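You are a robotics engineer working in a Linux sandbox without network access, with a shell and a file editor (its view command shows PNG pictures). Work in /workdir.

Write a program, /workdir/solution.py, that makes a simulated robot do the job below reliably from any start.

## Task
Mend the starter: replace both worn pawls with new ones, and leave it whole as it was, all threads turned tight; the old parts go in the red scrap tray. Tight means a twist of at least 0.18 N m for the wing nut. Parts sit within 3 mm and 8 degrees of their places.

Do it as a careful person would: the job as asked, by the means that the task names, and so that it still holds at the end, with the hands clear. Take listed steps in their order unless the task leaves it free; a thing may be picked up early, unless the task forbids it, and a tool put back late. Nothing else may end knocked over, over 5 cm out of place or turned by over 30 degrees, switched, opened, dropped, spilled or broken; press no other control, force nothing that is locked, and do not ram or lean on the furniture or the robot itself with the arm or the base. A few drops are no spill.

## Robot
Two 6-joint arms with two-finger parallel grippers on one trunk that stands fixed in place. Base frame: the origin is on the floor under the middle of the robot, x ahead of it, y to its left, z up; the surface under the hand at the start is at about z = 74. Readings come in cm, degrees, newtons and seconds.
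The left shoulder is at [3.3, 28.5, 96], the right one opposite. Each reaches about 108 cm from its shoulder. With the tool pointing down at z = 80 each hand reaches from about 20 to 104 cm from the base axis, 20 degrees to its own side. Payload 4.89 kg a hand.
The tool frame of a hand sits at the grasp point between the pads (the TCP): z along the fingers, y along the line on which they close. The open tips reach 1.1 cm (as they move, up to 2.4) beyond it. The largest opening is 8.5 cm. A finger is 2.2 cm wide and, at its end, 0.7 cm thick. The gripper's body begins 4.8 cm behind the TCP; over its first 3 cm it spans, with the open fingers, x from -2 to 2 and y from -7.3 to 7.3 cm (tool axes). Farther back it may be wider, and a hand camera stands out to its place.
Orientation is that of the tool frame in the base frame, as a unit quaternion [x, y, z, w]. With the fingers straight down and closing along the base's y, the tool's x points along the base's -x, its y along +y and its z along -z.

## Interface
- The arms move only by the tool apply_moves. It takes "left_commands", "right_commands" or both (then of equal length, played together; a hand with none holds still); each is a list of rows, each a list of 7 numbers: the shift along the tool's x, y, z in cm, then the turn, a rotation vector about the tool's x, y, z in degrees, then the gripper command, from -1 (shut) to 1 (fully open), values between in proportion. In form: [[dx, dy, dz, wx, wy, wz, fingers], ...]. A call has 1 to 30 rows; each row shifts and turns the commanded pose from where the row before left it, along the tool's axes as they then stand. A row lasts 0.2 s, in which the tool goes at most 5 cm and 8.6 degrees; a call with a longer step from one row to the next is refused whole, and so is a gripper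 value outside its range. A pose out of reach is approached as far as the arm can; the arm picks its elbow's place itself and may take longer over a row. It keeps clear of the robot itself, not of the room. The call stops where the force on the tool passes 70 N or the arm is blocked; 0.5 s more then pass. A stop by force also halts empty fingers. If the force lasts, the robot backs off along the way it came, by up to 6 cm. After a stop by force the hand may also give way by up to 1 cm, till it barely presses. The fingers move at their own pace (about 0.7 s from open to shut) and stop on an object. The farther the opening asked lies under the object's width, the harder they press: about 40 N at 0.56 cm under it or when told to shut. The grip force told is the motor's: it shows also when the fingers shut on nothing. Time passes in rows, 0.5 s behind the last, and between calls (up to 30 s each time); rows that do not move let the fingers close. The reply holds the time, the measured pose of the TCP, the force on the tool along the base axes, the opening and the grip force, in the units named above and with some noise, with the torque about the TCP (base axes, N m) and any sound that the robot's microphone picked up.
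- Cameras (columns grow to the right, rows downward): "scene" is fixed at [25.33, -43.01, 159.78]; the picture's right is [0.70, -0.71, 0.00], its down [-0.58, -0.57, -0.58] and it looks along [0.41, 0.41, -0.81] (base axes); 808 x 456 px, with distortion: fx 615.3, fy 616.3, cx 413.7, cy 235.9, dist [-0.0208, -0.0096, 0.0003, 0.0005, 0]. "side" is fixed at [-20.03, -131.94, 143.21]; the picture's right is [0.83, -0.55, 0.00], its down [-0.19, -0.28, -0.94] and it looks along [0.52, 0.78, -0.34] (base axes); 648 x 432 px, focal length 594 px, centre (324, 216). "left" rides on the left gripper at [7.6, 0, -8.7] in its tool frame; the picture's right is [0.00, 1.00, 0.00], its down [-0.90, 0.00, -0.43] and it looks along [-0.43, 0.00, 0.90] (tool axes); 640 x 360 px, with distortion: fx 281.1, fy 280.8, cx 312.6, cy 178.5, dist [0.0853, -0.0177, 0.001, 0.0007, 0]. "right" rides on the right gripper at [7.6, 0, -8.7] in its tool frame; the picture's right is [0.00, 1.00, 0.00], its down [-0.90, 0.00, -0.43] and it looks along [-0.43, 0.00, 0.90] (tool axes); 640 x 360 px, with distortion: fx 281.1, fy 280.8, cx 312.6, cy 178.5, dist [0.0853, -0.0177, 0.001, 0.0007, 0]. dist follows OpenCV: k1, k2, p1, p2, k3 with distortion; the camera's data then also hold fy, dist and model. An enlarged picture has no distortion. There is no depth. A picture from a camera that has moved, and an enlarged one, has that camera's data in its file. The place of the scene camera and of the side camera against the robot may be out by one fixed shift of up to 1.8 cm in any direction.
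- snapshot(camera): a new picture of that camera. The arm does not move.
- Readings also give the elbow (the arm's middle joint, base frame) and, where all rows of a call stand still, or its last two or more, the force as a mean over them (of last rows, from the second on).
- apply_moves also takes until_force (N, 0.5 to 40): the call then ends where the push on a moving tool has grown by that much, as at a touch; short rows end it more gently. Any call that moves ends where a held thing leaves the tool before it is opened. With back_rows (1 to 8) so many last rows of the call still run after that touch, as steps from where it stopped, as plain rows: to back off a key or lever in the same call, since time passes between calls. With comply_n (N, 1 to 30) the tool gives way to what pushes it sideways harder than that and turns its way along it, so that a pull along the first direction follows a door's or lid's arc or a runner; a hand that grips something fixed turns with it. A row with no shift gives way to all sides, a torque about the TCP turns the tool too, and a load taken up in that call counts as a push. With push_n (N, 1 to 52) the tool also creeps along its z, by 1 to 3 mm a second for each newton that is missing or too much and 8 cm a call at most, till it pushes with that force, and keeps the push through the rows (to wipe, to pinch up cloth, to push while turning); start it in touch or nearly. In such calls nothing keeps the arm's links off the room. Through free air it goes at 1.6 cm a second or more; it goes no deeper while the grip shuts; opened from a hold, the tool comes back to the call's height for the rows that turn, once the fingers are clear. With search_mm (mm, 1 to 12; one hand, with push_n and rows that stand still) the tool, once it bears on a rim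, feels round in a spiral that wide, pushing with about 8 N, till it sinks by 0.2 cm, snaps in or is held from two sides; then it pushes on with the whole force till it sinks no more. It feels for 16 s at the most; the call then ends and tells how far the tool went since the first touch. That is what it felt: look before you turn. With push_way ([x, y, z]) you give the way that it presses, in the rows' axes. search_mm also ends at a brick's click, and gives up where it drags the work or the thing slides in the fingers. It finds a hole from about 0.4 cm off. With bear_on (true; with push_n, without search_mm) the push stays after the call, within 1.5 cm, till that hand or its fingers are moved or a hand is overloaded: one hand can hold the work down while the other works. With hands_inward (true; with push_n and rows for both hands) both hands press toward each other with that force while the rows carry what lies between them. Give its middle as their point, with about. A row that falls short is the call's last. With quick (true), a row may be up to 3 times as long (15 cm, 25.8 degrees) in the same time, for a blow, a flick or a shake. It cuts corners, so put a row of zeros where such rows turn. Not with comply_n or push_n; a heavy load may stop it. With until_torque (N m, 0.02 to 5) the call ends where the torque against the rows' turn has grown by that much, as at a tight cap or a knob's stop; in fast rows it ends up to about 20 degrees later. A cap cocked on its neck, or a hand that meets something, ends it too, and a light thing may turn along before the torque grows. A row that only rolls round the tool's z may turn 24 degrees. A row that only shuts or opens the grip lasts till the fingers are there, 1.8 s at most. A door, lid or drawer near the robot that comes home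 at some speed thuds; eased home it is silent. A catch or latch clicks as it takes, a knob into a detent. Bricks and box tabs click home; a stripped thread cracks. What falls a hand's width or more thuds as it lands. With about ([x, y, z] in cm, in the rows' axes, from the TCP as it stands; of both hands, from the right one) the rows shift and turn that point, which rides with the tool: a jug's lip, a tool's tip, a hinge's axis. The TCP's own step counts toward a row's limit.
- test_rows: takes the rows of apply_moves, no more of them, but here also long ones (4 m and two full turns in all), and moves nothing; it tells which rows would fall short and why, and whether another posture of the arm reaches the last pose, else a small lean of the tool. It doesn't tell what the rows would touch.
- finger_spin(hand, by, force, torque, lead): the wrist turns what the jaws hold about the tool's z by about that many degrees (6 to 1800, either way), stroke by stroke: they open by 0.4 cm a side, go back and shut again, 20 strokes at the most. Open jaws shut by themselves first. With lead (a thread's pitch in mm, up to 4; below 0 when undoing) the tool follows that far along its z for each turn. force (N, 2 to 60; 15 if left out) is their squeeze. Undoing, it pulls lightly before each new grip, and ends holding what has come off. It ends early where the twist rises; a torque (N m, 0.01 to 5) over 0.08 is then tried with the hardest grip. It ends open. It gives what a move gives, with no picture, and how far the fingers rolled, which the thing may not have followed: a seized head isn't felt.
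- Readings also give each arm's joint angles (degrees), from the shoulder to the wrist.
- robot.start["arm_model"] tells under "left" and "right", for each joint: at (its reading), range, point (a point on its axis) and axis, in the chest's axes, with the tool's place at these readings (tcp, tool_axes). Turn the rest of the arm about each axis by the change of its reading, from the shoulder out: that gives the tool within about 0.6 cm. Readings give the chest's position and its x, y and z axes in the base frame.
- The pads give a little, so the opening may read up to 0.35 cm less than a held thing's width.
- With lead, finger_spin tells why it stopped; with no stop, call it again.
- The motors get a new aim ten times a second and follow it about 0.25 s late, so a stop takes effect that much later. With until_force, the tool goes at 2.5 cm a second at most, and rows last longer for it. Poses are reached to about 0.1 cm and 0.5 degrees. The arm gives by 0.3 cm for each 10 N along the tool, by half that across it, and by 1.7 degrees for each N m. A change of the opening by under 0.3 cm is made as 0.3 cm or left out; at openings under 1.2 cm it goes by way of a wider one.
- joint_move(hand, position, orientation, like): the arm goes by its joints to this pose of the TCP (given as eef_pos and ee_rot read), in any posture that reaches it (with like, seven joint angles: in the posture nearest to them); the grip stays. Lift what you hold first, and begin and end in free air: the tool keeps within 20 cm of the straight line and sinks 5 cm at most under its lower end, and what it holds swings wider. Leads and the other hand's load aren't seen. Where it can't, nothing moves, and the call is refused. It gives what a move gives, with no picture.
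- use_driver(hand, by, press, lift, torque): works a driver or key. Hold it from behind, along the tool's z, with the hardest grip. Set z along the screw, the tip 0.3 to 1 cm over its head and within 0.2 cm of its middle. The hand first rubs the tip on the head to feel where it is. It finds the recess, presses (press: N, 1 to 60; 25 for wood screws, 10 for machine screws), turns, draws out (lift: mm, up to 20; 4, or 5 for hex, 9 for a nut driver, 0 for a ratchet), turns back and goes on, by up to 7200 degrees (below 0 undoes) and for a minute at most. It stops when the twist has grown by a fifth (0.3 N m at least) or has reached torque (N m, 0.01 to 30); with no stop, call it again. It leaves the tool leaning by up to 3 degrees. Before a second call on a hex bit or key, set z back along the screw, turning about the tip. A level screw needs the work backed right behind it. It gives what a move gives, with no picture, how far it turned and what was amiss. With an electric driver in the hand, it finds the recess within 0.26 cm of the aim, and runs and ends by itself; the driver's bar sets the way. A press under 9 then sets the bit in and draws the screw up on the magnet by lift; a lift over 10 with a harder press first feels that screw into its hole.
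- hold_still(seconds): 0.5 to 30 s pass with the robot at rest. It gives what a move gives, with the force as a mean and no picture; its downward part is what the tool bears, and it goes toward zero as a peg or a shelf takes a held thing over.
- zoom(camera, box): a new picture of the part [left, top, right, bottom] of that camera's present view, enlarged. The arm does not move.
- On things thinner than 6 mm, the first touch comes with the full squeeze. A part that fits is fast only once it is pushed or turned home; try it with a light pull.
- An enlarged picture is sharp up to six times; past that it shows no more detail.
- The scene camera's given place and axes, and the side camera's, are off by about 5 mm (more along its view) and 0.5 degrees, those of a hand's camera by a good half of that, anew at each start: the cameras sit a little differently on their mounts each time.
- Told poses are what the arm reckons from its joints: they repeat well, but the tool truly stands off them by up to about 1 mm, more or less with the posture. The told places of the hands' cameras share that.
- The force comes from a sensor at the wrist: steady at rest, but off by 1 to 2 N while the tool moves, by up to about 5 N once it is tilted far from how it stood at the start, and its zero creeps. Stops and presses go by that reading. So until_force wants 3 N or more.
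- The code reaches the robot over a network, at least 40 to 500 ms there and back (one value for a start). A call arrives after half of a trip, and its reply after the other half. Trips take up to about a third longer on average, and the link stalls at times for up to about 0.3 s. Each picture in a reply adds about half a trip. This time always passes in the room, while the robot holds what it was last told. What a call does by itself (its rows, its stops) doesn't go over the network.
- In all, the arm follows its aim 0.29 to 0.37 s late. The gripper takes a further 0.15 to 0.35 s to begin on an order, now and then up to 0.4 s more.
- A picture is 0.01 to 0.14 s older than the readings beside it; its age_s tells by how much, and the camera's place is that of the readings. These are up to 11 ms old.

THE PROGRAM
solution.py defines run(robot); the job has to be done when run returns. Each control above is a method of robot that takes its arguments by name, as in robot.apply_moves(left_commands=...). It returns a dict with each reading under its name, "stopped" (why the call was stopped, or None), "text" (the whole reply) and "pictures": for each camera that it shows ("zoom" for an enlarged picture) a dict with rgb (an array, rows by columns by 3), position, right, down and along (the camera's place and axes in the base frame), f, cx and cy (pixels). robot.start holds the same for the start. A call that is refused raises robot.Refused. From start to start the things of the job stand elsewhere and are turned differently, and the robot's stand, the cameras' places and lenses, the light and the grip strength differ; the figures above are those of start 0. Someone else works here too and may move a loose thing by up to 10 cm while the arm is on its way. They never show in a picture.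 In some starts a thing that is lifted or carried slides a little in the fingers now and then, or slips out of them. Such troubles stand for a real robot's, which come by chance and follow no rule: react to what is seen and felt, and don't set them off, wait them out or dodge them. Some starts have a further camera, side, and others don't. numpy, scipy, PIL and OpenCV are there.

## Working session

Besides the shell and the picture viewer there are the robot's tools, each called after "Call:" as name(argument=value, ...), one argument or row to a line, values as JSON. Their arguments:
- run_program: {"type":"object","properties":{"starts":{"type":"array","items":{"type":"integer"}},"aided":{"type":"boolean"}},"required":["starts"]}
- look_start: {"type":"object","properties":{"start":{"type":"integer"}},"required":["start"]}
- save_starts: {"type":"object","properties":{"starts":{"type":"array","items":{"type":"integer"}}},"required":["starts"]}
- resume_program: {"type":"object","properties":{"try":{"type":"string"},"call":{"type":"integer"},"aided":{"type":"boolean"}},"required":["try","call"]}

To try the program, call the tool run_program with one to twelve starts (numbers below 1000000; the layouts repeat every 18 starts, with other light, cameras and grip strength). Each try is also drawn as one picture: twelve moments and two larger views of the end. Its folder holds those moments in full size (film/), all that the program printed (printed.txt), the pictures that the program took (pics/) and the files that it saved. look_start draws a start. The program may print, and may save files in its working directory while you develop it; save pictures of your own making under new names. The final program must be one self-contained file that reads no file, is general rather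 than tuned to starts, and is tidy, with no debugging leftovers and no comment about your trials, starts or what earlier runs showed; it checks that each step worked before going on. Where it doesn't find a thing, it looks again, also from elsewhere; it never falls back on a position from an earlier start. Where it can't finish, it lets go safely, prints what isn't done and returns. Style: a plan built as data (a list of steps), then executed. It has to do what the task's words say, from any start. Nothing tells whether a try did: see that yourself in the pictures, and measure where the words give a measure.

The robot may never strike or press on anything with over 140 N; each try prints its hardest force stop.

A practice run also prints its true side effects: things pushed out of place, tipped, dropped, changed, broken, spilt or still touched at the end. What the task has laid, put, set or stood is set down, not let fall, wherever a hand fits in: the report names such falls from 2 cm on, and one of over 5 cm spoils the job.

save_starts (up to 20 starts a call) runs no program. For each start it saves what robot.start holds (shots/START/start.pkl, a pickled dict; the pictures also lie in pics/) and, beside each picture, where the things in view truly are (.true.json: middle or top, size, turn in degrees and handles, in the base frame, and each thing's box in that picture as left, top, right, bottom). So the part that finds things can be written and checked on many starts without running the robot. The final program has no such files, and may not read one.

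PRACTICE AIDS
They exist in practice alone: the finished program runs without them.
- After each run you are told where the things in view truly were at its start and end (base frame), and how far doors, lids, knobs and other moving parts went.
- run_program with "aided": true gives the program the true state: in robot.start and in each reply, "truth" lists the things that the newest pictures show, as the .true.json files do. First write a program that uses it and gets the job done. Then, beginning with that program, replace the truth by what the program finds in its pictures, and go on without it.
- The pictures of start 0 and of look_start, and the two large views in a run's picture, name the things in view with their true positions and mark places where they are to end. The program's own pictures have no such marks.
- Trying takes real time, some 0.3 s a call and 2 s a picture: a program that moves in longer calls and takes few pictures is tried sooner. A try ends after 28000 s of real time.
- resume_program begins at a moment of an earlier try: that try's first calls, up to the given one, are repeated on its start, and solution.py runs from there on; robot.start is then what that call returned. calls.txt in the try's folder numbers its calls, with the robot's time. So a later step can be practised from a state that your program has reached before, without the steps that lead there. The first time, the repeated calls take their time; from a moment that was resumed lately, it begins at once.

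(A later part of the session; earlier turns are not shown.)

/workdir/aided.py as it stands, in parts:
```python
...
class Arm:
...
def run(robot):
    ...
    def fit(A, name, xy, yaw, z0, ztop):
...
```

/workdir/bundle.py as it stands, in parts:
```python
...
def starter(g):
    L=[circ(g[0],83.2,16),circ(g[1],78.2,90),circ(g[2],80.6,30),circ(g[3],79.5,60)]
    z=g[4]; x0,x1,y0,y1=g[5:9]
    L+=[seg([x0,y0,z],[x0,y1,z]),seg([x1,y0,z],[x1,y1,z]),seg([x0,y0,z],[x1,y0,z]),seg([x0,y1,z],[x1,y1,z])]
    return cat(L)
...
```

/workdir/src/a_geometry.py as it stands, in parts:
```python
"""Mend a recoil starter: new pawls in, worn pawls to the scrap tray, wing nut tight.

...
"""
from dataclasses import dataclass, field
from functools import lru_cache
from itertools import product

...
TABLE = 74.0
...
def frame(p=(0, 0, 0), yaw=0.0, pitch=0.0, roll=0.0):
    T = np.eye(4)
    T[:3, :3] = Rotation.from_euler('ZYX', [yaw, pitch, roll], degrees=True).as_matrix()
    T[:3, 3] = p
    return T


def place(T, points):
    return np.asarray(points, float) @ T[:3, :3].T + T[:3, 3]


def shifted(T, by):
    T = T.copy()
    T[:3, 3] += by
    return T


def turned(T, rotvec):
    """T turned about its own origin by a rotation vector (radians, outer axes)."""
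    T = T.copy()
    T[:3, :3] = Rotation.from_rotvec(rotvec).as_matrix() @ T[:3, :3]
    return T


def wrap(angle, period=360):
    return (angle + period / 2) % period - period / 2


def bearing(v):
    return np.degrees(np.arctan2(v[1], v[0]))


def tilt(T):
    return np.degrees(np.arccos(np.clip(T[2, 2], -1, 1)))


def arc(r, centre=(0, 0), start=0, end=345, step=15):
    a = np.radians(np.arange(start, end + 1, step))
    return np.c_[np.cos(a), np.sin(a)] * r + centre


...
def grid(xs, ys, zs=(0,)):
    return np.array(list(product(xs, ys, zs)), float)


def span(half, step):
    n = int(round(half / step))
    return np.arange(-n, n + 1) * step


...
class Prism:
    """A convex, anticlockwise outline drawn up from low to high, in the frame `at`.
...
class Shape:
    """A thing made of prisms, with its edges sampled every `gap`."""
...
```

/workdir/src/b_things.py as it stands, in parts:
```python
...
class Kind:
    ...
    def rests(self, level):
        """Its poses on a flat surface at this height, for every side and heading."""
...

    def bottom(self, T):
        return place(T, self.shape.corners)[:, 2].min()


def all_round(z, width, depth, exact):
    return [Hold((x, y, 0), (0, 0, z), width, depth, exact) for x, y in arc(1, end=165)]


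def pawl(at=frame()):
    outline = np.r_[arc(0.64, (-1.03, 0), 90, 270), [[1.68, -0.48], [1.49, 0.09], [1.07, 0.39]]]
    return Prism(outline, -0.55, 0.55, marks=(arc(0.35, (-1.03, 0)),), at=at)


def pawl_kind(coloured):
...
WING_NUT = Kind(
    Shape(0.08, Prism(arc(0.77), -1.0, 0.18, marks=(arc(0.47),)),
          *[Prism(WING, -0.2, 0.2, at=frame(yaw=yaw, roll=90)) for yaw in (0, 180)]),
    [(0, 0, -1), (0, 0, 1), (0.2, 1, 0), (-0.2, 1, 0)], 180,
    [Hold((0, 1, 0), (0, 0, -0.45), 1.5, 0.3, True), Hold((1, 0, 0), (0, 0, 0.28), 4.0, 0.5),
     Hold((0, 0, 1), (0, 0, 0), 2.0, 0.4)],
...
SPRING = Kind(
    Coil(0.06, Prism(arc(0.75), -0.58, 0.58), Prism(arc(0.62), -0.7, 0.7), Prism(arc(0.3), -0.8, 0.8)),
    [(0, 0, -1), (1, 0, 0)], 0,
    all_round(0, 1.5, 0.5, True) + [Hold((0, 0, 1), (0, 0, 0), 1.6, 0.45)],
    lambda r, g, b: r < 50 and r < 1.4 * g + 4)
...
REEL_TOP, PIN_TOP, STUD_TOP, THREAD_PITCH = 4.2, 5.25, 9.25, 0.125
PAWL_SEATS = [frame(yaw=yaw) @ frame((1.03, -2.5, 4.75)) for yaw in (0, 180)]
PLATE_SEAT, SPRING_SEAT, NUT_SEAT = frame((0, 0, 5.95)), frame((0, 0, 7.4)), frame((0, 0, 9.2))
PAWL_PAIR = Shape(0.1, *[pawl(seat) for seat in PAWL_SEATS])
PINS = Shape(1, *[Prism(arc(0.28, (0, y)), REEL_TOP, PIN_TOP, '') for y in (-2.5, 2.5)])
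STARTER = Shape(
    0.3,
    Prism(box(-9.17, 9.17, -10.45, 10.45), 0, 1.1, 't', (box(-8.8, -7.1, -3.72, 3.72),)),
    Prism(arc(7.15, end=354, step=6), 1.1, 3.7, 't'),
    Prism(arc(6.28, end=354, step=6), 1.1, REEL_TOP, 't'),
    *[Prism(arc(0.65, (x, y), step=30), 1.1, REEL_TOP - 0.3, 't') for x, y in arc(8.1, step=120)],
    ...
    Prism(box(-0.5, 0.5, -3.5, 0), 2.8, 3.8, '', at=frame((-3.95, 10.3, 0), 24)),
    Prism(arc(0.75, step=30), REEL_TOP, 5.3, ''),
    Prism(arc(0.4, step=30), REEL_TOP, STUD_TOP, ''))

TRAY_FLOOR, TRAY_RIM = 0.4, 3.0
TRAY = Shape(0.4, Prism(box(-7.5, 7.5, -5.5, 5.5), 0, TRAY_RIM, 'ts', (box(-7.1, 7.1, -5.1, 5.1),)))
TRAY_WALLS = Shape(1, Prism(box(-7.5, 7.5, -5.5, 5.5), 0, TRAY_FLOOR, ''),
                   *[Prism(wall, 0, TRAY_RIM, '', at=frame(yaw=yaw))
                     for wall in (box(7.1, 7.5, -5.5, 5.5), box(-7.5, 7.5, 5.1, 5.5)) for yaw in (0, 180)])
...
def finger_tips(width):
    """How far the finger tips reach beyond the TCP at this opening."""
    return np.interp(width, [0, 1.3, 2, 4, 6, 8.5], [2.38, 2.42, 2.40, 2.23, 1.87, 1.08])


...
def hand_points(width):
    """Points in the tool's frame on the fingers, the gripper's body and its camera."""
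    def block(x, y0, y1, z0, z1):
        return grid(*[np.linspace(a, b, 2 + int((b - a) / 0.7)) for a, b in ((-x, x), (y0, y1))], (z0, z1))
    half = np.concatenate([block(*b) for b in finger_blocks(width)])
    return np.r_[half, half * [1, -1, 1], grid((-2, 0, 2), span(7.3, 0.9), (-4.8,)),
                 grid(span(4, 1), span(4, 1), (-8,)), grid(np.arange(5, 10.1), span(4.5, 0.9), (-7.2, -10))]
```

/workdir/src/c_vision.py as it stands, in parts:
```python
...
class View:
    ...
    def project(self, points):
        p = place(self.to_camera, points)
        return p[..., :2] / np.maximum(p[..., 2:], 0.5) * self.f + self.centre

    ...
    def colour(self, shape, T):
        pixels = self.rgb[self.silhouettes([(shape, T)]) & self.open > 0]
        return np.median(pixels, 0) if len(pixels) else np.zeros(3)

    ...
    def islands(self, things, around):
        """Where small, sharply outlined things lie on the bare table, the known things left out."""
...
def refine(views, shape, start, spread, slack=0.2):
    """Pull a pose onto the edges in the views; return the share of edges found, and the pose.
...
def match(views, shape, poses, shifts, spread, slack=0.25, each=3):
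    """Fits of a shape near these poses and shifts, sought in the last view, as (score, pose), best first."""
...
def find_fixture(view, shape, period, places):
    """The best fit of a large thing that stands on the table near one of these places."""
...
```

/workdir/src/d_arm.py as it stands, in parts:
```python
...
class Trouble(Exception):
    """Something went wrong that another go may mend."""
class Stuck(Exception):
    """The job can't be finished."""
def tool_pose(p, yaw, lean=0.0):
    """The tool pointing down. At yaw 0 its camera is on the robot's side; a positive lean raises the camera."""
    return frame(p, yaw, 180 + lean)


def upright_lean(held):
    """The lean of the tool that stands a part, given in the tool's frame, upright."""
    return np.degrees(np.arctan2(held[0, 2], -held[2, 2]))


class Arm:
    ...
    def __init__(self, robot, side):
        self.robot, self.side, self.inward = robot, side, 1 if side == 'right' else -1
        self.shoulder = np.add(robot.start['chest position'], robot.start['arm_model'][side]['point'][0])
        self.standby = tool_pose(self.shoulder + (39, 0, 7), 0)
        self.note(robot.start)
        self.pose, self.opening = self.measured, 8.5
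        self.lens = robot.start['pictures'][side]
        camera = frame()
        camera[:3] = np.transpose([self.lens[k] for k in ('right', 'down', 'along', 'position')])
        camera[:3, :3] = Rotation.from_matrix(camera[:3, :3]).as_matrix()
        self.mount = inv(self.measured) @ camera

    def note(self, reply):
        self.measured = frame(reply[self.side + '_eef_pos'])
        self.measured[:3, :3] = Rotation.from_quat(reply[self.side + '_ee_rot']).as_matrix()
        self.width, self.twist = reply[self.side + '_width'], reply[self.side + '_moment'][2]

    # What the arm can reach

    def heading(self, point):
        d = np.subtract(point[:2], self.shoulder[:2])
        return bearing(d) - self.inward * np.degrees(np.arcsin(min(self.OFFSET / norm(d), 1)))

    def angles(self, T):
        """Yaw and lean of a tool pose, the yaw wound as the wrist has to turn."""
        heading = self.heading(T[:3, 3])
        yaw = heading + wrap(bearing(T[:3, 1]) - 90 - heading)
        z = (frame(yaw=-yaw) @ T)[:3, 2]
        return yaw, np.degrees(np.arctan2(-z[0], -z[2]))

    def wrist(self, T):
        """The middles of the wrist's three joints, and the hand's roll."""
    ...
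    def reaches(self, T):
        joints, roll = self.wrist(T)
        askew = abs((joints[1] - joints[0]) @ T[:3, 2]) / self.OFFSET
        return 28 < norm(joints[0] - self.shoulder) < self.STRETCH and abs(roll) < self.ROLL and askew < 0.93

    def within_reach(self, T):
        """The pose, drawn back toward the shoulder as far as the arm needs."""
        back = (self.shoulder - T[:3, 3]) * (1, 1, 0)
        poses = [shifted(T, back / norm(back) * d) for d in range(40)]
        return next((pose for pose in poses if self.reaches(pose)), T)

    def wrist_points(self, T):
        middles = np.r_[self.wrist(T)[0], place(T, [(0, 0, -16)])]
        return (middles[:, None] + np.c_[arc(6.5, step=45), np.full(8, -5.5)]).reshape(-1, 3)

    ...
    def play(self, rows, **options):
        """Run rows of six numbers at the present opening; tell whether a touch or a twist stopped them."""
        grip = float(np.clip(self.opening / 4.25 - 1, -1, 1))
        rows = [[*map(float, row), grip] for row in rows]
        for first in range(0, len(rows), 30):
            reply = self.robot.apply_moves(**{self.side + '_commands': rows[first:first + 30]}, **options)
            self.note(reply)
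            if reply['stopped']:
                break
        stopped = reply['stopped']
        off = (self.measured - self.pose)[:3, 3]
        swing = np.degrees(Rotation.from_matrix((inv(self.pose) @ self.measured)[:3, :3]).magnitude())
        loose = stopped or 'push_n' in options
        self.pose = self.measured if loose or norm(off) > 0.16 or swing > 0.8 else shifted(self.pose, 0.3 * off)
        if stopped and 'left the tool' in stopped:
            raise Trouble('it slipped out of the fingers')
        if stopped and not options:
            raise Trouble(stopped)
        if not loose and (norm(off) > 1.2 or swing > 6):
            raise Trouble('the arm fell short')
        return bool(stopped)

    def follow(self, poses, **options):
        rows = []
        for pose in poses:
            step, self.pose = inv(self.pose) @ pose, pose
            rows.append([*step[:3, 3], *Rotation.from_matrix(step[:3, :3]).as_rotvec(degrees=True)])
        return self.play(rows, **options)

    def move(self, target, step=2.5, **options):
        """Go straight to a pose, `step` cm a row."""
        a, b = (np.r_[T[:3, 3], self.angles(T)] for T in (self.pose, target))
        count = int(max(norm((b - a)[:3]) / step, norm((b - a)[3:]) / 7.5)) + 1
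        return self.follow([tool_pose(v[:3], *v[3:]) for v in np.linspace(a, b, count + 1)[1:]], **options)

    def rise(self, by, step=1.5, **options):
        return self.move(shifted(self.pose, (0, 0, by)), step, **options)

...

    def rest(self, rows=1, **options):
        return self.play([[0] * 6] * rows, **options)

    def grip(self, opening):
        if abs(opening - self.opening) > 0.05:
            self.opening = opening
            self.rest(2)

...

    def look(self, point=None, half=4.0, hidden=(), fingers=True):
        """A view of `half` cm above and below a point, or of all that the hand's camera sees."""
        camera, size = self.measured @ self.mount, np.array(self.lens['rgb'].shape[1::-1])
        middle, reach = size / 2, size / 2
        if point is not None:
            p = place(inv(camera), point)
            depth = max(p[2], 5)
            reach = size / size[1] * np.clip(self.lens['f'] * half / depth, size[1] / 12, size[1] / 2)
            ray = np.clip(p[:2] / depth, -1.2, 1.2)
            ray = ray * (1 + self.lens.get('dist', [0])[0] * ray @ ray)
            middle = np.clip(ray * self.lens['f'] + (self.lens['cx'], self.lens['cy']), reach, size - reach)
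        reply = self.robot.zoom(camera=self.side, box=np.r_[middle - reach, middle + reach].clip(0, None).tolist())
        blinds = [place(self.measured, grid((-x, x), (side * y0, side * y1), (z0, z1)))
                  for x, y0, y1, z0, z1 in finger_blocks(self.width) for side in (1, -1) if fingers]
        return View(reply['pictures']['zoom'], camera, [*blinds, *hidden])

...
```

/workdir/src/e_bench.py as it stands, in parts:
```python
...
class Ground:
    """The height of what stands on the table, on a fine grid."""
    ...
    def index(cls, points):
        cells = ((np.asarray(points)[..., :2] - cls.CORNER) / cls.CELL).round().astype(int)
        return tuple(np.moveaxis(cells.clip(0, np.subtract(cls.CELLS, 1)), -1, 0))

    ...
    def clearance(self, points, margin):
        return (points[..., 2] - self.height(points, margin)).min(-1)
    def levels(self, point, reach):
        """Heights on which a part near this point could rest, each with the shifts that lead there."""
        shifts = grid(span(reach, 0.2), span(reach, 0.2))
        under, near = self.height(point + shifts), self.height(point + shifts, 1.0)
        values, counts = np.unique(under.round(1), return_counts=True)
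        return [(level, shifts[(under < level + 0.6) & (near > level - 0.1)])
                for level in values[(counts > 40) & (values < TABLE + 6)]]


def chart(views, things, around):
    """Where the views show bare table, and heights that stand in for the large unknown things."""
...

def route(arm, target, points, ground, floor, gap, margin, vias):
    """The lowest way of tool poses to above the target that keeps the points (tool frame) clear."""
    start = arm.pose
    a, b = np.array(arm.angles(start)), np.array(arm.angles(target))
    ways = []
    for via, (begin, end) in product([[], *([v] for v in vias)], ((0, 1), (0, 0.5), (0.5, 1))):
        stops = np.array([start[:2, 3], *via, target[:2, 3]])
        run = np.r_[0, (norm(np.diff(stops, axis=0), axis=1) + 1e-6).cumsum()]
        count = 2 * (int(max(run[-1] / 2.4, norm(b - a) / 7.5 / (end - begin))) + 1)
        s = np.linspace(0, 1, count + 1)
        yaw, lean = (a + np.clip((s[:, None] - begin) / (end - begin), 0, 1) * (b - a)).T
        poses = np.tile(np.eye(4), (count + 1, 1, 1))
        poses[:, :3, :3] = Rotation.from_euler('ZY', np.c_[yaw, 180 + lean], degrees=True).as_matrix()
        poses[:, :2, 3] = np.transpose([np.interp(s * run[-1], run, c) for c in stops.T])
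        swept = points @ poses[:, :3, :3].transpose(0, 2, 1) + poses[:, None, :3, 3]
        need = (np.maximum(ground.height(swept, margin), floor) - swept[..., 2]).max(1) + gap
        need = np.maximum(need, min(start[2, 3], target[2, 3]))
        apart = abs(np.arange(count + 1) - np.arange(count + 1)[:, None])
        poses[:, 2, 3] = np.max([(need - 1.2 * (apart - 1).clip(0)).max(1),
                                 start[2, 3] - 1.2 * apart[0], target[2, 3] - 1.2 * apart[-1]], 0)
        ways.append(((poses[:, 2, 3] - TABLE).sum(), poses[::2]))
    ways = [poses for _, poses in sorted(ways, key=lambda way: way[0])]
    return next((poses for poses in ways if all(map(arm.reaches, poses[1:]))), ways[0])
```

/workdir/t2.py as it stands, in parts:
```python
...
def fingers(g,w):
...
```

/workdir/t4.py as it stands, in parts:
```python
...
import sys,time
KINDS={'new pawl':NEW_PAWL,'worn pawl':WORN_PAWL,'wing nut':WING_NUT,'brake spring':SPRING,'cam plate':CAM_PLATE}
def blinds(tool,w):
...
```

```bash
cd /workdir; python - <<'E'
import re
def sub(f,a,b):
    s=open(f).read(); assert s.count(a)==1,(f,a,s.count(a)); open(f,'w').write(s.replace(a,b))
sub('src/a_geometry.py','from dataclasses import dataclass, field','from dataclasses import dataclass, field, replace')
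sub('src/a_geometry.py','from itertools import product','from itertools import islice, product')
sub('src/b_things.py',"PINS = Shape(1, *[Prism(arc(0.28, (0, y)), REEL_TOP, PIN_TOP, '') for y in (-2.5, 2.5)])",
"POSTS = Shape(1, Prism(arc(0.4), REEL_TOP, STUD_TOP, ''),\n              *[Prism(arc(0.28, (0, y)), REEL_TOP, PIN_TOP, '') for y in (-2.5, 2.5)])")
sub('src/b_things.py',"""    Prism(arc(0.75, step=30), REEL_TOP, 5.3, ''),
    Prism(arc(0.4, step=30), REEL_TOP, STUD_TOP, ''))""","""    Prism(arc(0.75, step=30), REEL_TOP, 5.3, ''))""")
sub('src/b_things.py',"""    def bottom(self, T):
        return place(T, self.shape.corners)[:, 2].min()
""","""    def bottom(self, T):
        return place(T, self.shape.corners)[:, 2].min()

    def settles(self, T):
        \"\"\"How many quarter turns from upright it comes to rest if let go so, and by what angle it topples.\"\"\"
        downs = self.downs / norm(self.downs, axis=1)[:, None]
        agree = downs @ -T[2, :3]
        return round(1 + downs[agree.argmax(), 2]), np.degrees(np.arccos(min(agree.max(), 1)))

    @property
    def radius(self):
        return norm(self.shape.corners, axis=1).max()
""")
# arm
sub('src/d_arm.py',"""        self.note(robot.start)
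""","""        self.bias = np.zeros(3)
        self.note(robot.start)
""")
sub('src/d_arm.py',"frame(reply[self.side + '_eef_pos'])","frame(reply[self.side + '_eef_pos'] - self.bias)")
sub('src/d_arm.py',"""    # What the arm can reach
""","""    def correct(self, error):
        \"\"\"Take an error out of all that this arm tells of places.\"\"\"
        self.bias, self.pose, self.measured = self.bias + error, shifted(self.pose, -error), shifted(self.measured, -error)

    def holds(self):
        return self.opening == 0 and self.width > 0.6

    # What the arm can reach
""")
sub('src/d_arm.py',"""    def wrist_points(self, T):""","""    def upright(self, point, roll=0.0):
        return tool_pose(point, self.heading(point) + roll)

    def distance(self, point):
        return norm(np.subtract(point[:2], self.shoulder[:2]))

    def wrist_points(self, T):""")
sub('src/d_arm.py',"""            reply = self.robot.apply_moves(**{self.side + '_commands': rows[first:first + 30]}, **options)
            self.note(reply)
""","""            try:
                reply = self.robot.apply_moves(**{self.side + '_commands': rows[first:first + 30]}, **options)
            except self.robot.Refused as refusal:
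                self.pose = self.measured
                raise Trouble(refusal)
            self.note(reply)
""")
sub('src/d_arm.py',"""    def rest(self, rows=1""","""    def orbit(self, centre, angle, **options):
        \"\"\"Turn the hand about the vertical through a point.\"\"\"
        turns = np.linspace(0, angle, int(abs(angle) / 8) + 2)[1:]
        return self.follow([frame(centre, turn) @ shifted(self.pose, -centre) for turn in turns], **options)

    def rest(self, rows=1""")
sub('src/d_arm.py',"def look(self, point=None, half=4.0, hidden=(), fingers=True):","def look(self, point=None, half=4.0, fingers=True):")
sub('src/d_arm.py',"camera, [*blinds, *hidden])","camera, blinds)")
sub('src/e_bench.py',"(counts > 40) & (values < TABLE + 6)]]","(counts > 25) & (values < TABLE + 7)]]")
sub('src/e_bench.py',"def route(arm, target, points, ground, floor, gap, margin, vias):","def route(arm, target, points, ground, floor, gap, margin, stride, vias=()):")
sub('src/e_bench.py','''keeps the points (tool frame) clear."""''','''keeps the points (tool frame) clear.

    The first pose is straight above the present one; `stride` is the pace, 1 or 2.
    """''')
sub('src/e_bench.py',"count = 2 * (int(max(run[-1] / 2.4, norm(b - a) / 7.5 / (end - begin))) + 1)","count = stride * (int(max(run[-1] / 1.2 / stride, norm(b - a) / 7.5 / (end - begin))) + 1)")
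sub('src/e_bench.py',"poses[::2]))","poses[::stride]))")
E
cat >> src/e_bench.py <<'E'



@dataclass(eq=False)
class Part:
    kind: Kind
    pose: np.ndarray = None

    @property
    def middle(self):
        return self.pose[:3, 3]


class Bench:
    """What is known of the things on the table."""
    SURE, LIKELY = 0.78, 0.55

    def __init__(self, kinds):
        self.parts = {name: Part(kind) for name, kind in kinds.items()}
        self.starter = self.reel = self.tray = self.free = self.tall = None

    @property
    def stud(self):
        return self.starter[:3, 3]

    def things(self, without=None, posts=True):
        things = [(STARTER, self.starter), (TRAY_WALLS, self.tray), (POSTS, self.reel if posts else None)]
        things += [(part.kind.shape, part.pose) for part in self.parts.values() if part is not without]
        return [(shape, T) for shape, T in things if T is not None]

    def ground(self, without=None):
        return Ground(self.things(without), self.tall)

    def surroundings(self):
        """Points of the table round the starter."""
        return np.concatenate([np.c_[arc(r, self.stud[:2], step=5), np.full(70, TABLE)] for r in (15, 18, 21)])

    def spots(self, part):
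        """Points of the table with room for the part and a hand, the handiest first."""
        level = self.free * (self.ground(part).heights == TABLE)
        room = cv2.distanceTransform(level, cv2.DIST_L2, 5) * Ground.CELL
        points = grid(np.arange(36, 100, 1.5), span(50, 1.5), (TABLE,))
        points = points[room[Ground.index(points)] > 5.5]
        return points[(norm(points - part.middle, axis=1) + norm(points - self.stud, axis=1)).argsort()]

    def avoid(self, point):
        cv2.circle(self.free, tuple(map(int, Ground.index(point)[::-1])), round(2 / Ground.CELL), 0, -1)

    def in_tray(self, part):
        return part.pose is not None and (abs(place(inv(self.tray), part.middle)) < (7.1, 5.1, 2.5)).all()

    def on_stud(self, part):
        off = part.middle - self.stud
        return norm(off[:2]) < 0.3 and off[2] > NUT_SEAT[2, 3] - 0.4 and tilt(part.pose) < 10

    def nut_on_stud(self, views, play):
        poses = [self.starter @ NUT_SEAT @ frame(yaw=yaw) for yaw in range(0, 180, 10)]
        shifts = grid(span(play, 0.15), span(play, 0.15), np.arange(0, 1.1, 0.1))
        return match(views, WING_NUT.shape, poses, shifts, (play, play, 0.5, 1, 1, 20))

    def fits(self, part, views, point):
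        """Batches of fits of a part within 3 cm of a point, the likeliest ways to lie first."""
        kind = part.kind
        if kind is WING_NUT and norm((point - self.stud)[:2]) < 4:
            yield self.nut_on_stud(views, 0.6)
        levels = Ground(self.things(part, posts=False)).levels(point, 3)
        levels.sort(key=lambda item: abs(item[0] + 0.6 - point[2]))
        for (spread, doubt), (level, shifts) in product(((RESTING, 0), (LEANING, 0.1)), levels):
            poses = [shifted(T, point * (1, 1, 0)) for T in kind.rests(level)]
            yield [(score - doubt, T) for score, T in match(views, kind.shape, poses, shifts, spread)]

    def identify(self, part, views, point):
        """The best fit of a part near a point, as (score, pose); what is known to be another part is left out."""
        others = [other.middle for other in self.parts.values() if other is not part and other.pose is not None]
        best = (0, None)
        for batch in self.fits(part, views, point):
            for score, T in batch:
                apart = all(norm(T[:3, 3] - other) > 0.8 for other in others)
                if score > best[0] and apart and part.kind.coloured(*views[-1].colour(part.kind.shape, T)):
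                    best = (score, T)
            if best[0] > self.SURE:
                break
        return best

    def nooks(self, part, centre, reach):
        """Points on and beside the known things, where a part would not stand out from the table."""
        ground = Ground(self.things(part, posts=False))
        points = grid(span(reach, 5), span(reach, 5)) + centre * (1, 1, 0)
        points = points[ground.height(points, 3.0) > TABLE]
        points[:, 2] = ground.height(points) + 0.6
        return sorted(points, key=lambda point: norm((point - centre)[:2]))
E
cat > src/f_plan.py <<'E'


# ---------------------------------------------------------------- ways to take a part and places to bring it

@dataclass
class Grasp:
    """A part in the fingers: `held` is its pose in the tool's frame, `opening` lets it go."""
    part: Part
    arm: Arm
    pose: np.ndarray
    held: np.ndarray
    width: float
    exact: bool
    opening: float

    def points(self):
        return np.r_[hand_points(self.width), place(self.held, self.part.kind.shape.corners)]

    def tool_for(self, point, yaw, lean):
        """The tool's pose that has the part's middle at a point."""
        T = tool_pose((0, 0, 0), yaw, lean)
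        return shifted(T, point - place(T, self.held[:3, 3]))

    def clear(self, T, ground, margin):
        """Whether the hand fits in at this pose, open and shut, and the arm can come down to it."""
        points = np.r_[place(T, np.r_[hand_points(self.width), hand_points(self.opening)]), self.arm.wrist_points(T)]
        reached = self.arm.reaches(T) and self.arm.reaches(shifted(T, (0, 0, 4)))
        return reached and ground.clearance(points, margin) > -0.01

    def landing(self, points, turns, ground):
        """The first tool pose that sets the part down on one of the points with room all round."""
        for point, (roll, lean) in product(points, turns):
            T = self.tool_for(point, self.arm.heading(point) + roll, lean)
            T[2, 3] += point[2] - place(T, self.points())[:, 2].min()
            if self.clear(T, ground, 1.0) and ground.clearance(place(T, self.points()), 1.0) > -0.01:
                return T


class Place:
    """Where a part is to go. As such: anywhere on the table, out of the way."""
    upright, floor = True, TABLE + 0.6

    def __init__(self, bench, point):
        self.bench, self.point = bench, point

    def reached(self, part):
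        return part.kind.bottom(part.pose) < TABLE + 0.2

    def serves(self, arm):
        return arm.reaches(arm.upright(self.point + (0, 0, 8)))

    def admits(self, grasp):
        return False

    def target(self, grasp, ground):
        """The tool's pose at which the part is let go here, if there is one."""


class Spot(Place):
    """A stop on the table on the way, where the part is set down with the tool at a given lean."""

    def __init__(self, bench, points, lean):
        super().__init__(bench, None)
        self.points, self.lean = points, lean

    def target(self, grasp, ground):
        near = (point for point in self.points if grasp.arm.distance(point) < 88)
        rolls = (90, -90, 60, -60, 120, -120) if self.lean > 30 else (30, -30, 90)
        return grasp.landing(list(islice(near, 0, 120, 3)), [(roll, self.lean) for roll in rolls], ground)


class Tray(Place):
    upright, floor = False, TABLE + TRAY_RIM

    def __init__(self, bench):
        super().__init__(bench, bench.tray[:3, 3])

    def reached(self, part):
        return self.bench.in_tray(part)

    def points(self):
        inside = sorted(grid(span(4.5, 1.5), span(2.4, 1.2), (TRAY_FLOOR,)), key=norm)
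        return place(self.bench.tray, inside)

    def serves(self, arm):
        return any(arm.reaches(tool_pose(p + (0, 0, 6), arm.heading(p), -24)) for p in self.points())

    def admits(self, grasp):
        return self.serves(grasp.arm)

    def target(self, grasp, ground):
        for turns in ([(0, 0), (45, 0), (-45, 0), (90, 0)], [(0, -12)], [(0, -24)], [(0, -36)]):
            T = grasp.landing(self.points(), turns, ground)
            if T is not None:
                return T


class Seat(Place):
    """A part's place on the starter, over a pin or the stud."""

    def __init__(self, bench, seat):
        self.pose = bench.reel @ seat
        super().__init__(bench, self.pose[:3, 3])

    def serves(self, arm):
        return arm.reaches(arm.upright(self.point + (0, 0, 4)))

    def reached(self, part):
        if part.kind is WING_NUT:
            return self.bench.on_stud(part)
        off = inv(self.pose) @ part.pose
        askew = abs(bearing(off[:3, 0])) if part.kind.period else 0
        return norm(off[:3, 3]) < 0.3 and tilt(off) < 7 and askew < 5

    def admits(self, grasp):
        lean = upright_lean(grasp.held)
        level = tilt(tool_pose((0, 0, 0), 0, lean) @ grasp.held) < 6
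        return grasp.exact and level and abs(lean) < 20 and self.serves(grasp.arm)

    def target(self, grasp, ground):
        lean, heading = upright_lean(grasp.held), grasp.arm.heading(self.point)
        own = bearing(self.pose[:3, 0]) - bearing((tool_pose((0, 0, 0), 0, lean) @ grasp.held)[:3, 0])
        yaws = {360: [own], 180: [heading + 120], 0: [heading + 30, heading - 60]}[grasp.part.kind.period]
        poses = [grasp.tool_for(self.point, yaw, lean) for yaw in yaws if self.admits(grasp)]
        return next((T for T in poses if grasp.clear(shifted(T, (0, 0, 0.1)), ground, 0.12)), None)


def pinches(part, arm):
    """The ways to close on a part from above, each with its cost, not yet minding what is in the way."""
    for hold, sign in product(part.kind.holds, (1, -1)):
        axis, point = sign * part.pose[:3, :3] @ hold.axis, place(part.pose, hold.point)
        slant, yaw = abs(np.degrees(np.arcsin(np.clip(axis[2], -1, 1)))), bearing(axis) - 90
        own = wrap(-upright_lean(inv(tool_pose(point, yaw)) @ part.pose), 90)
        for lean, aside in product({0, -25, round(own) if 4 < abs(own) < 35 else 0}, (0, 0.5, -0.5, 0.9, -0.9)):
            T = tool_pose(point, yaw, lean) @ frame((aside, 0, hold.depth - finger_tips(hold.width)))
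            if slant < 40 and arm.reaches(T):
                cost = slant + abs(lean) / 3 + 25 * abs(aside) + 10 * (not hold.exact)
                cost += abs(arm.wrist(T)[1]) / 60 + arm.distance(point) / 10
                exact = hold.exact and slant < 6 and abs(aside) < 0.6
                yield cost, Grasp(part, arm, T, inv(T) @ part.pose, hold.width, exact, hold.width + 1.1)


def fitted_in(grasp, ground, crowded):
    """The grasp with its opening, place and height eased so that the fingers fit in, if they can."""
    for spare, off in ((1.1, 0), (0.6, 0), (1.1, 0.3), (1.1, -0.3), (0.7, 0.15), (0.7, -0.15)):
        opening, T = grasp.width + spare, grasp.pose @ frame((0, off, 0))
        room = min(crowded.clearance(place(T, hand_points(opening)), 0.12),
                   ground.clearance(place(T, hand_points(grasp.width)), 0.0))
        eased = replace(grasp, pose=shifted(T, (0, 0, max(0, 0.1 - room))), opening=opening)
        if room > -0.25 and eased.clear(eased.pose, ground, 0.0):
            held = inv(eased.pose @ frame((0, -off, 0))) @ grasp.part.pose
            return replace(eased, held=held)


def stops(grasp, goal):
    """The leans at which a held part could be set down on the way, each with its cost."""
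    kind, upright = grasp.part.kind, round(upright_lean(grasp.held))
    for lean in {round(grasp.arm.angles(grasp.pose)[1]), 65, 80, upright if -30 < upright < 65 else 0}:
        T = tool_pose((0, 0, 0), 0, lean)
        turns, topple = kind.settles(T @ grasp.held)
        fall = kind.bottom(T @ grasp.held) - place(T, hand_points(grasp.width))[:, 2].min()
        if fall < 1.2:
            yield 100 * (1 + turns * goal.upright) + topple / 2 + abs(lean) / 5 + 50 * max(fall, 0), lean


def choose(bench, part, goal, arms, helpers):
    """The best grasp by one of the arms, and where it leads: the goal, or a stop that one of the helpers reaches."""
    ground, crowded = bench.ground(part), bench.ground()
    spots = [point for point in bench.spots(part) if any(arm.distance(point) < 86 for arm in helpers)]
    ways = []
    for arm in arms:
        for cost, grasp in pinches(part, arm):
            ways += [(cost, grasp, goal)] * bool(goal.admits(grasp))
            ways += [(cost + more, grasp, Spot(bench, spots, lean)) for more, lean in stops(grasp, goal)]
    for _, grasp, leg in sorted(ways, key=lambda way: way[0]):
        grasp = fitted_in(grasp, ground, crowded)
        if grasp and leg.target(grasp, ground) is not None:
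            return grasp, leg
    return None, None
E
cat > src/g_job.py <<'E'


# ---------------------------------------------------------------- the work

class Job:
    """The steps of the plan. Each is one go at its aim and tells whether that aim is seen to be met."""
    AHEAD, LOOKOUT_HEIGHT = np.array([70.0, 0, TABLE]), 104
    LOOKOUTS = (-4, 0), (-20, -14), (-2, -22), (-34, -16), (-20, 14), (-2, 22), (-34, 16)
    NUT_OPENING, TIGHT = 5.2, 0.3

    def __init__(self, robot, kinds):
        self.arms = [Arm(robot, side) for side in ('right', 'left')]
        self.arm, self.grasp, self.bench = self.arms[0], None, Bench(kinds)

    # Getting about

    def nearest(self, point, arms=None):
        return min(arms or self.arms, key=lambda arm: arm.distance(point))

    def travel(self, arm, target):
        """Bring an empty hand to a pose, or as near above it as is safe, the other hand out of the way."""
        for other in self.arms:
            if other is not arm and norm((other.pose - other.standby)[:3, 3]) > 1.5:
                self.glide(other, other.standby)
        self.arm = arm
        self.glide(arm, target)

    def glide(self, arm, target):
        way = route(arm, target, hand_points(arm.opening), self.bench.ground(), TABLE + 2, 2.0, 2.5, 2)
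        arm.follow(way[1:], via=way[0])

    def carry(self, leg):
        """Bring the held part low over the bench to just above its place; return the pose that sets it there."""
        grasp, ground = self.grasp, self.bench.ground(self.grasp.part)
        target = leg.target(grasp, ground)
        if target is None:
            raise Trouble('it cannot be brought there as it is held')
        way = route(self.arm, target, grasp.points(), ground, leg.floor, 0.8, 1.0, 1, arc(7, self.bench.stud[:2], step=45))
        self.arm.follow(way[1:], via=way[0])
        if not self.arm.holds():
            raise Trouble('it is no longer in the fingers')
        return target

    def lookouts(self, centre):
        """Look down on a point from all round; yield each wide view while the hand stands there."""
        for dx, dy in self.LOOKOUTS:
            point = (max(centre[0] + dx, 34), centre[1] + dy, self.LOOKOUT_HEIGHT)
            arm = self.nearest(point)
            self.travel(arm, arm.within_reach(tool_pose(point, 0)))
            yield arm.look()

    # Finding things

    def close_views(self, arm, point, half):
        now = arm.angles(arm.pose)[0] - arm.heading(arm.pose[:3, 3])
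        views = []
        for roll in (40, -40) if now > 0 else (-40, 40):
            self.travel(arm, arm.within_reach(arm.upright(point + (0, 0, 6.5), roll)))
            views.append(arm.look(point, half))
        return views

    def sight(self, part, arm, point):
        """Look closely from two sides for a part near a point; tell whether it is there."""
        for _ in range(3):
            score, pose = self.bench.identify(part, self.close_views(arm, point, part.kind.radius + 1.4), point)
            if score < Bench.LIKELY:
                return False
            part.pose, moved, point = pose, norm(pose[:3, 3] - point), pose[:3, 3]
            if moved < 1.2:
                break
        return True

    def leads(self, part, view, centre, reach):
        """Where the part seems to be, as seen from this lookout, the likeliest first."""
        bench, fits = self.bench, []
        points = bench.nooks(part, centre, reach) if reach else []
        for point in view.islands(bench.things(part), bench.surroundings())[:6] + points:
            if view.open[view.index(view.project(point))] and not any(score > Bench.SURE for score, _ in fits):
                fits.append(bench.identify(part, [self.arm.look(point, part.kind.radius + 3)], point))
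        return [T[:3, 3] for score, T in sorted(fits, key=lambda fit: -fit[0])[:2] if score > Bench.LIKELY]

    def locate(self, part, arm):
        """See exactly where a part lies: where it was, else on the table, else in the nooks of the things."""
        centre = part.middle
        if self.sight(part, arm, centre):
            return
        for reach in (5, 15):
            for view in self.lookouts(centre):
                if any(self.sight(part, self.nearest(p), p) for p in self.leads(part, view, centre, reach)):
                    return
        raise Stuck('a part is lost')

    def find(self, shape, period, enough, centre):
        for view in self.lookouts(centre):
            score, T = find_fixture(view, shape, period, grid(range(45, 106, 10), range(-50, 51, 10)))
            if score > enough:
                return refine([self.arm.look(T[:3, 3], 12)], shape, T, (1, 1, 0.03, 0.1, 0.1, 3), 0.4)[1]
        raise Stuck('it is nowhere to be seen')

    def check_tray(self):
        """See from just above the tray where it now stands; what lies in it has moved with it."""
        bench, spread = self.bench, (1, 1, 0.03, 0.1, 0.1, 5)
        score, T = refine([self.arm.look()], TRAY, bench.tray, spread, 0.6)
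        if score < 0.6:
            raise Trouble('the tray is not where it was')
        self.move_tray(T)

    def move_tray(self, T):
        bench = self.bench
        for part in bench.parts.values():
            if bench.tray is not None and bench.in_tray(part):
                part.pose = T @ inv(bench.tray) @ part.pose
        bench.tray = T

    def check_grasp(self):
        """See how the part now sits between the fingers."""
        grasp, tool = self.grasp, self.arm.measured
        kind, T = grasp.part.kind, tool @ grasp.held
        views = [self.arm.look(T[:3, 3], kind.radius + 1.4)]
        same = match(views, kind.shape, [T], np.zeros((1, 3)), (0.1, 0.1, 0.03, 1, 1, 4), 0.2)[0]
        poses = [turned(T, tool[:3, 1] * np.radians(angle)) for angle in span(40, 10)]
        slid = match(views, kind.shape, poses, grid((0,), (0,), span(1.2, 0.1)), (0.25, 0.25, 0.25, 8, 8, 8))[0]
        if slid[0] > same[0] + (0.35 if kind is SPRING else 0.08):
            grasp.held = inv(tool) @ slid[1]
        elif kind is not SPRING:
            grasp.held = inv(tool) @ same[1]

    # Handling parts

    def take(self, grasp):
        arm = grasp.arm
        self.travel(arm, grasp.pose)
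        arm.grip(grasp.opening)
        arm.move(shifted(grasp.pose, (0, 0, arm.pose[2, 3] - grasp.pose[2, 3])))
        arm.move(grasp.pose, 0.5, until_force=8)
        if arm.pose[2, 3] > grasp.pose[2, 3] + 0.3:
            raise Trouble('the fingers met something')
        arm.grip(0)
        if not arm.holds() or arm.rise(0.4, 0.2, until_force=15):
            arm.grip(grasp.opening)
            raise Trouble('the fingers did not get hold of it')
        self.grasp = replace(grasp, exact=grasp.exact and abs(arm.width - grasp.width) < 0.35)

    def release(self):
        grasp, self.grasp = self.grasp, None
        grasp.part.pose = self.arm.measured @ grasp.held
        self.arm.grip(grasp.opening)

    def lower(self, target, force):
        """Come down gently until something is felt; return how far above the target that was."""
        self.arm.move(shifted(target, (0, 0, -0.6)), 0.15, until_force=force)
        return self.arm.measured[2, 3] - target[2, 3]

    def deliver(self, leg):
        target = self.carry(leg)
        if isinstance(leg, Seat):
            self.check_grasp()
            target = self.carry(leg)
            self.start_thread(target) if self.grasp.part.kind is WING_NUT else self.slip_on(target)
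        else:
            if isinstance(leg, Tray):
                self.check_tray()
                target = self.carry(leg)
            if self.lower(target, 4) > 0.9:
                self.bench.avoid(target[:3, 3])
                raise Trouble('something lies where it was to go')
        self.release()

    def slip_on(self, target):
        """Lower a part over its pin or the stud, feeling for the hole if it catches."""
        if self.lower(target, 8) > 0.45:
            self.arm.rest(5, push_n=8, search_mm=4)
            if self.lower(shifted(self.arm.pose, (0, 0, target[2, 3] - self.arm.pose[2, 3])), 8) > 0.45:
                raise Trouble('it does not go onto its seat')

    def free_hand(self):
        """Set down what the hand still holds, or note where it was lost."""
        arm, grasp, bench = self.arm, self.grasp, self.bench
        if grasp:
            arm.rest(2)
        if grasp and arm.holds():
            lean = min(stops(grasp, Tray(bench)))[1]
            self.deliver(Spot(bench, bench.spots(grasp.part), lean))
        elif grasp:
            T = arm.measured @ grasp.held
            grasp.part.pose = frame((*T[:2, 3], Ground(bench.things(grasp.part, posts=False)).height(T[:3, 3]) + 0.6))
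            self.grasp = None
            arm.rise(2.5)
            arm.grip(grasp.opening)
        elif arm.opening == 0:
            arm.grip(self.NUT_OPENING)

    # The wing nut

    def grip_nut(self, nut, way):
        """Take the nut on the stud by its hub, the wrist wound back; return the turn that the wrist now has."""
        arm, hub = self.arm, WING_NUT.holds[0]
        arm.grip(self.NUT_OPENING)
        for looked in (False, True):
            heading = arm.heading(nut.middle)
            roll = wrap(bearing(nut.pose[:3, 0]) - heading + 75 * way, 180) - 75 * way
            height = nut.middle[2] + hub.point[2] - hub.depth + finger_tips(hub.width)
            arm.roll(heading + roll - arm.angles(arm.pose)[0])
            if arm.move(tool_pose((*self.bench.stud[:2], height), heading + roll), 0.5, until_force=10):
                raise Trouble('the fingers met something')
            if not looked:
                score, T = self.bench.nut_on_stud([arm.look(nut.middle, 3)], 0.04)[0]
                nut.pose = T if score > Bench.LIKELY else nut.pose
        arm.grip(0)
        if not arm.holds():
            raise Trouble('the nut is not on the stud')
        return way * min(180, 165 - way * roll)

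    def turn_nut(self, nut, angle, step, **options):
        nut.pose = nut.pose @ frame((0, 0, THREAD_PITCH * angle / 360), angle)
        return self.arm.roll(angle, step, **options)

    def nut_height(self, nut):
        """How far the nut stands above where it is tight."""
        return nut.middle[2] - TABLE - NUT_SEAT[2, 3]

    def unscrew(self, nut):
        """Undo the nut stroke by stroke until it lifts off."""
        arm, hub = self.arm, WING_NUT.holds[0]
        for _ in range(24):
            self.turn_nut(nut, self.grip_nut(nut, 1), 20)
            held = inv(arm.pose) @ nut.pose
            if self.nut_height(nut) > 0.55 and not arm.rise(0.6, 0.1, until_force=4):
                self.grasp = Grasp(nut, arm, arm.pose, held, hub.width, True, hub.width + 1.1)
                return
        raise Trouble('the nut does not come off')

    def start_thread(self, target):
        """Set the nut on the stud and turn it under a light push until a pull no longer lifts it."""
        arm = self.arm
        if self.lower(shifted(target, (0, 0, 0.8)), 5) > 0.15:
            arm.rest(5, push_n=6, search_mm=3)
        blocked = arm.orbit(self.bench.stud, -230, push_n=4, until_torque=0.22)
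        if not blocked and not arm.rise(0.4, 0.1, until_force=4):
            raise Trouble('the thread did not take')
        self.grasp.opening = self.NUT_OPENING

    def screw_down(self, nut):
        """Turn the nut down and tight; tell whether it got so on its seat."""
        arm = self.arm
        for _ in range(24):
            angle = self.grip_nut(nut, -1)
            if self.turn_nut(nut, angle, 8, until_torque=0.22):
                break
        if self.nut_height(nut) > 0.2:
            return False
        for _ in range(25):
            arm.rest(3)
            if abs(arm.twist) > self.TIGHT:
                return True
            arm.roll(-2, 1)
        return False

    # Steps

    def calibrate(self, side):
        arm = next(arm for arm in self.arms if arm.side == side)
        for dx, dy in (0, 0), (-12, 0), (0, -10 * arm.inward), (12, 0):
            arm.move(shifted(arm.pose, (dx, dy, 0)))
            if arm.calibrate():
                break
        return True

    def find_starter(self):
        self.bench.starter = self.bench.reel = self.find(STARTER, 360, 0.55, self.AHEAD)
        for name, seat in ('cam plate', PLATE_SEAT), ('spring', SPRING_SEAT), ('wing nut', NUT_SEAT):
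            self.bench.parts[name].pose = self.bench.starter @ seat
        return True

    def find_tray(self):
        self.move_tray(self.find(TRAY, 180, 0.65, self.bench.stud))
        return True

    def survey(self, *names):
        """Chart the table round the starter and find the parts that lie on it."""
        bench, views, parts = self.bench, [], [self.bench.parts[name] for name in names]
        for view in self.lookouts(bench.stud):
            views.append(view)
            for point in view.islands(bench.things(), bench.surroundings())[:6]:
                missing = [part for part in parts if part.pose is None]
                if missing:
                    score, T = bench.identify(missing[0], [self.arm.look(point, 5)], point)
                    missing[0].pose = T if score > 0.65 else None
        bench.free, bench.tall = chart(views, bench.things(), bench.surroundings())
        for part in parts:
            if part.pose is None:
                self.hunt(part, bench.stud, (15,))
        return True

    def centre(self, name):
        """Fix the stud's place by the nut on it, and make both arms agree on that place."""
        bench, nut = self.bench, self.bench.parts[name]
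        arms = [arm for arm in self.arms if Seat(bench, NUT_SEAT).serves(arm)]
        for k, arm in enumerate(sorted(arms, key=lambda arm: -arm.distance(bench.stud))):
            score, nut.pose = bench.nut_on_stud(self.close_views(arm, nut.middle, 3.5), 1.0)[0]
            if score < Bench.LIKELY:
                raise Trouble('the nut is not made out')
            off = (nut.middle - bench.stud) * (1, 1, 0)
            if k:
                arm.correct(off)
                nut.pose = shifted(nut.pose, -off)
            else:
                bench.starter = bench.reel = shifted(bench.starter, off)
        return True

    def find_seats(self, *names):
        bench = self.bench
        views = self.close_views(self.nearest(bench.stud), bench.stud + (0, 0, REEL_TOP + 0.6), 5)
        poses = [bench.starter @ frame(yaw=yaw) for yaw in range(-90, 90, 3)]
        score, reel = match(views, PAWL_PAIR, poses, np.zeros((1, 3)), (0.03, 0.03, 0.03, 0.1, 0.1, 10))[0]
        bench.reel = frame(bench.stud, bearing(reel[:3, 0]))
        for name, seat in zip(names, PAWL_SEATS):
            bench.parts[name].pose = bench.reel @ seat
        return score > 0.5

    def bring(self, name, make_goal):
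        """Look at a part and, unless it is at its goal, move it there or a leg nearer."""
        bench, part, goal = self.bench, self.bench.parts[name], make_goal(self.bench)
        helpers = [arm for arm in self.arms if goal.serves(arm)]
        able = [arm for arm in helpers if arm.distance(part.middle) < 89]
        self.locate(part, self.arm if goal.reached(part) else self.nearest(part.middle, able))
        if goal.reached(part):
            return True
        if part.kind is WING_NUT and bench.on_stud(part):
            self.unscrew(part)
            return False
        grasp, leg = choose(bench, part, goal, self.arms, helpers)
        if grasp is None:
            raise Trouble('the fingers find no room to take it')
        if grasp.arm is not self.arm:
            self.locate(part, grasp.arm)
            grasp, leg = choose(bench, part, goal, [grasp.arm], helpers)
        self.take(grasp)
        self.deliver(leg)
        return False
E
```

```text
(no output)
```

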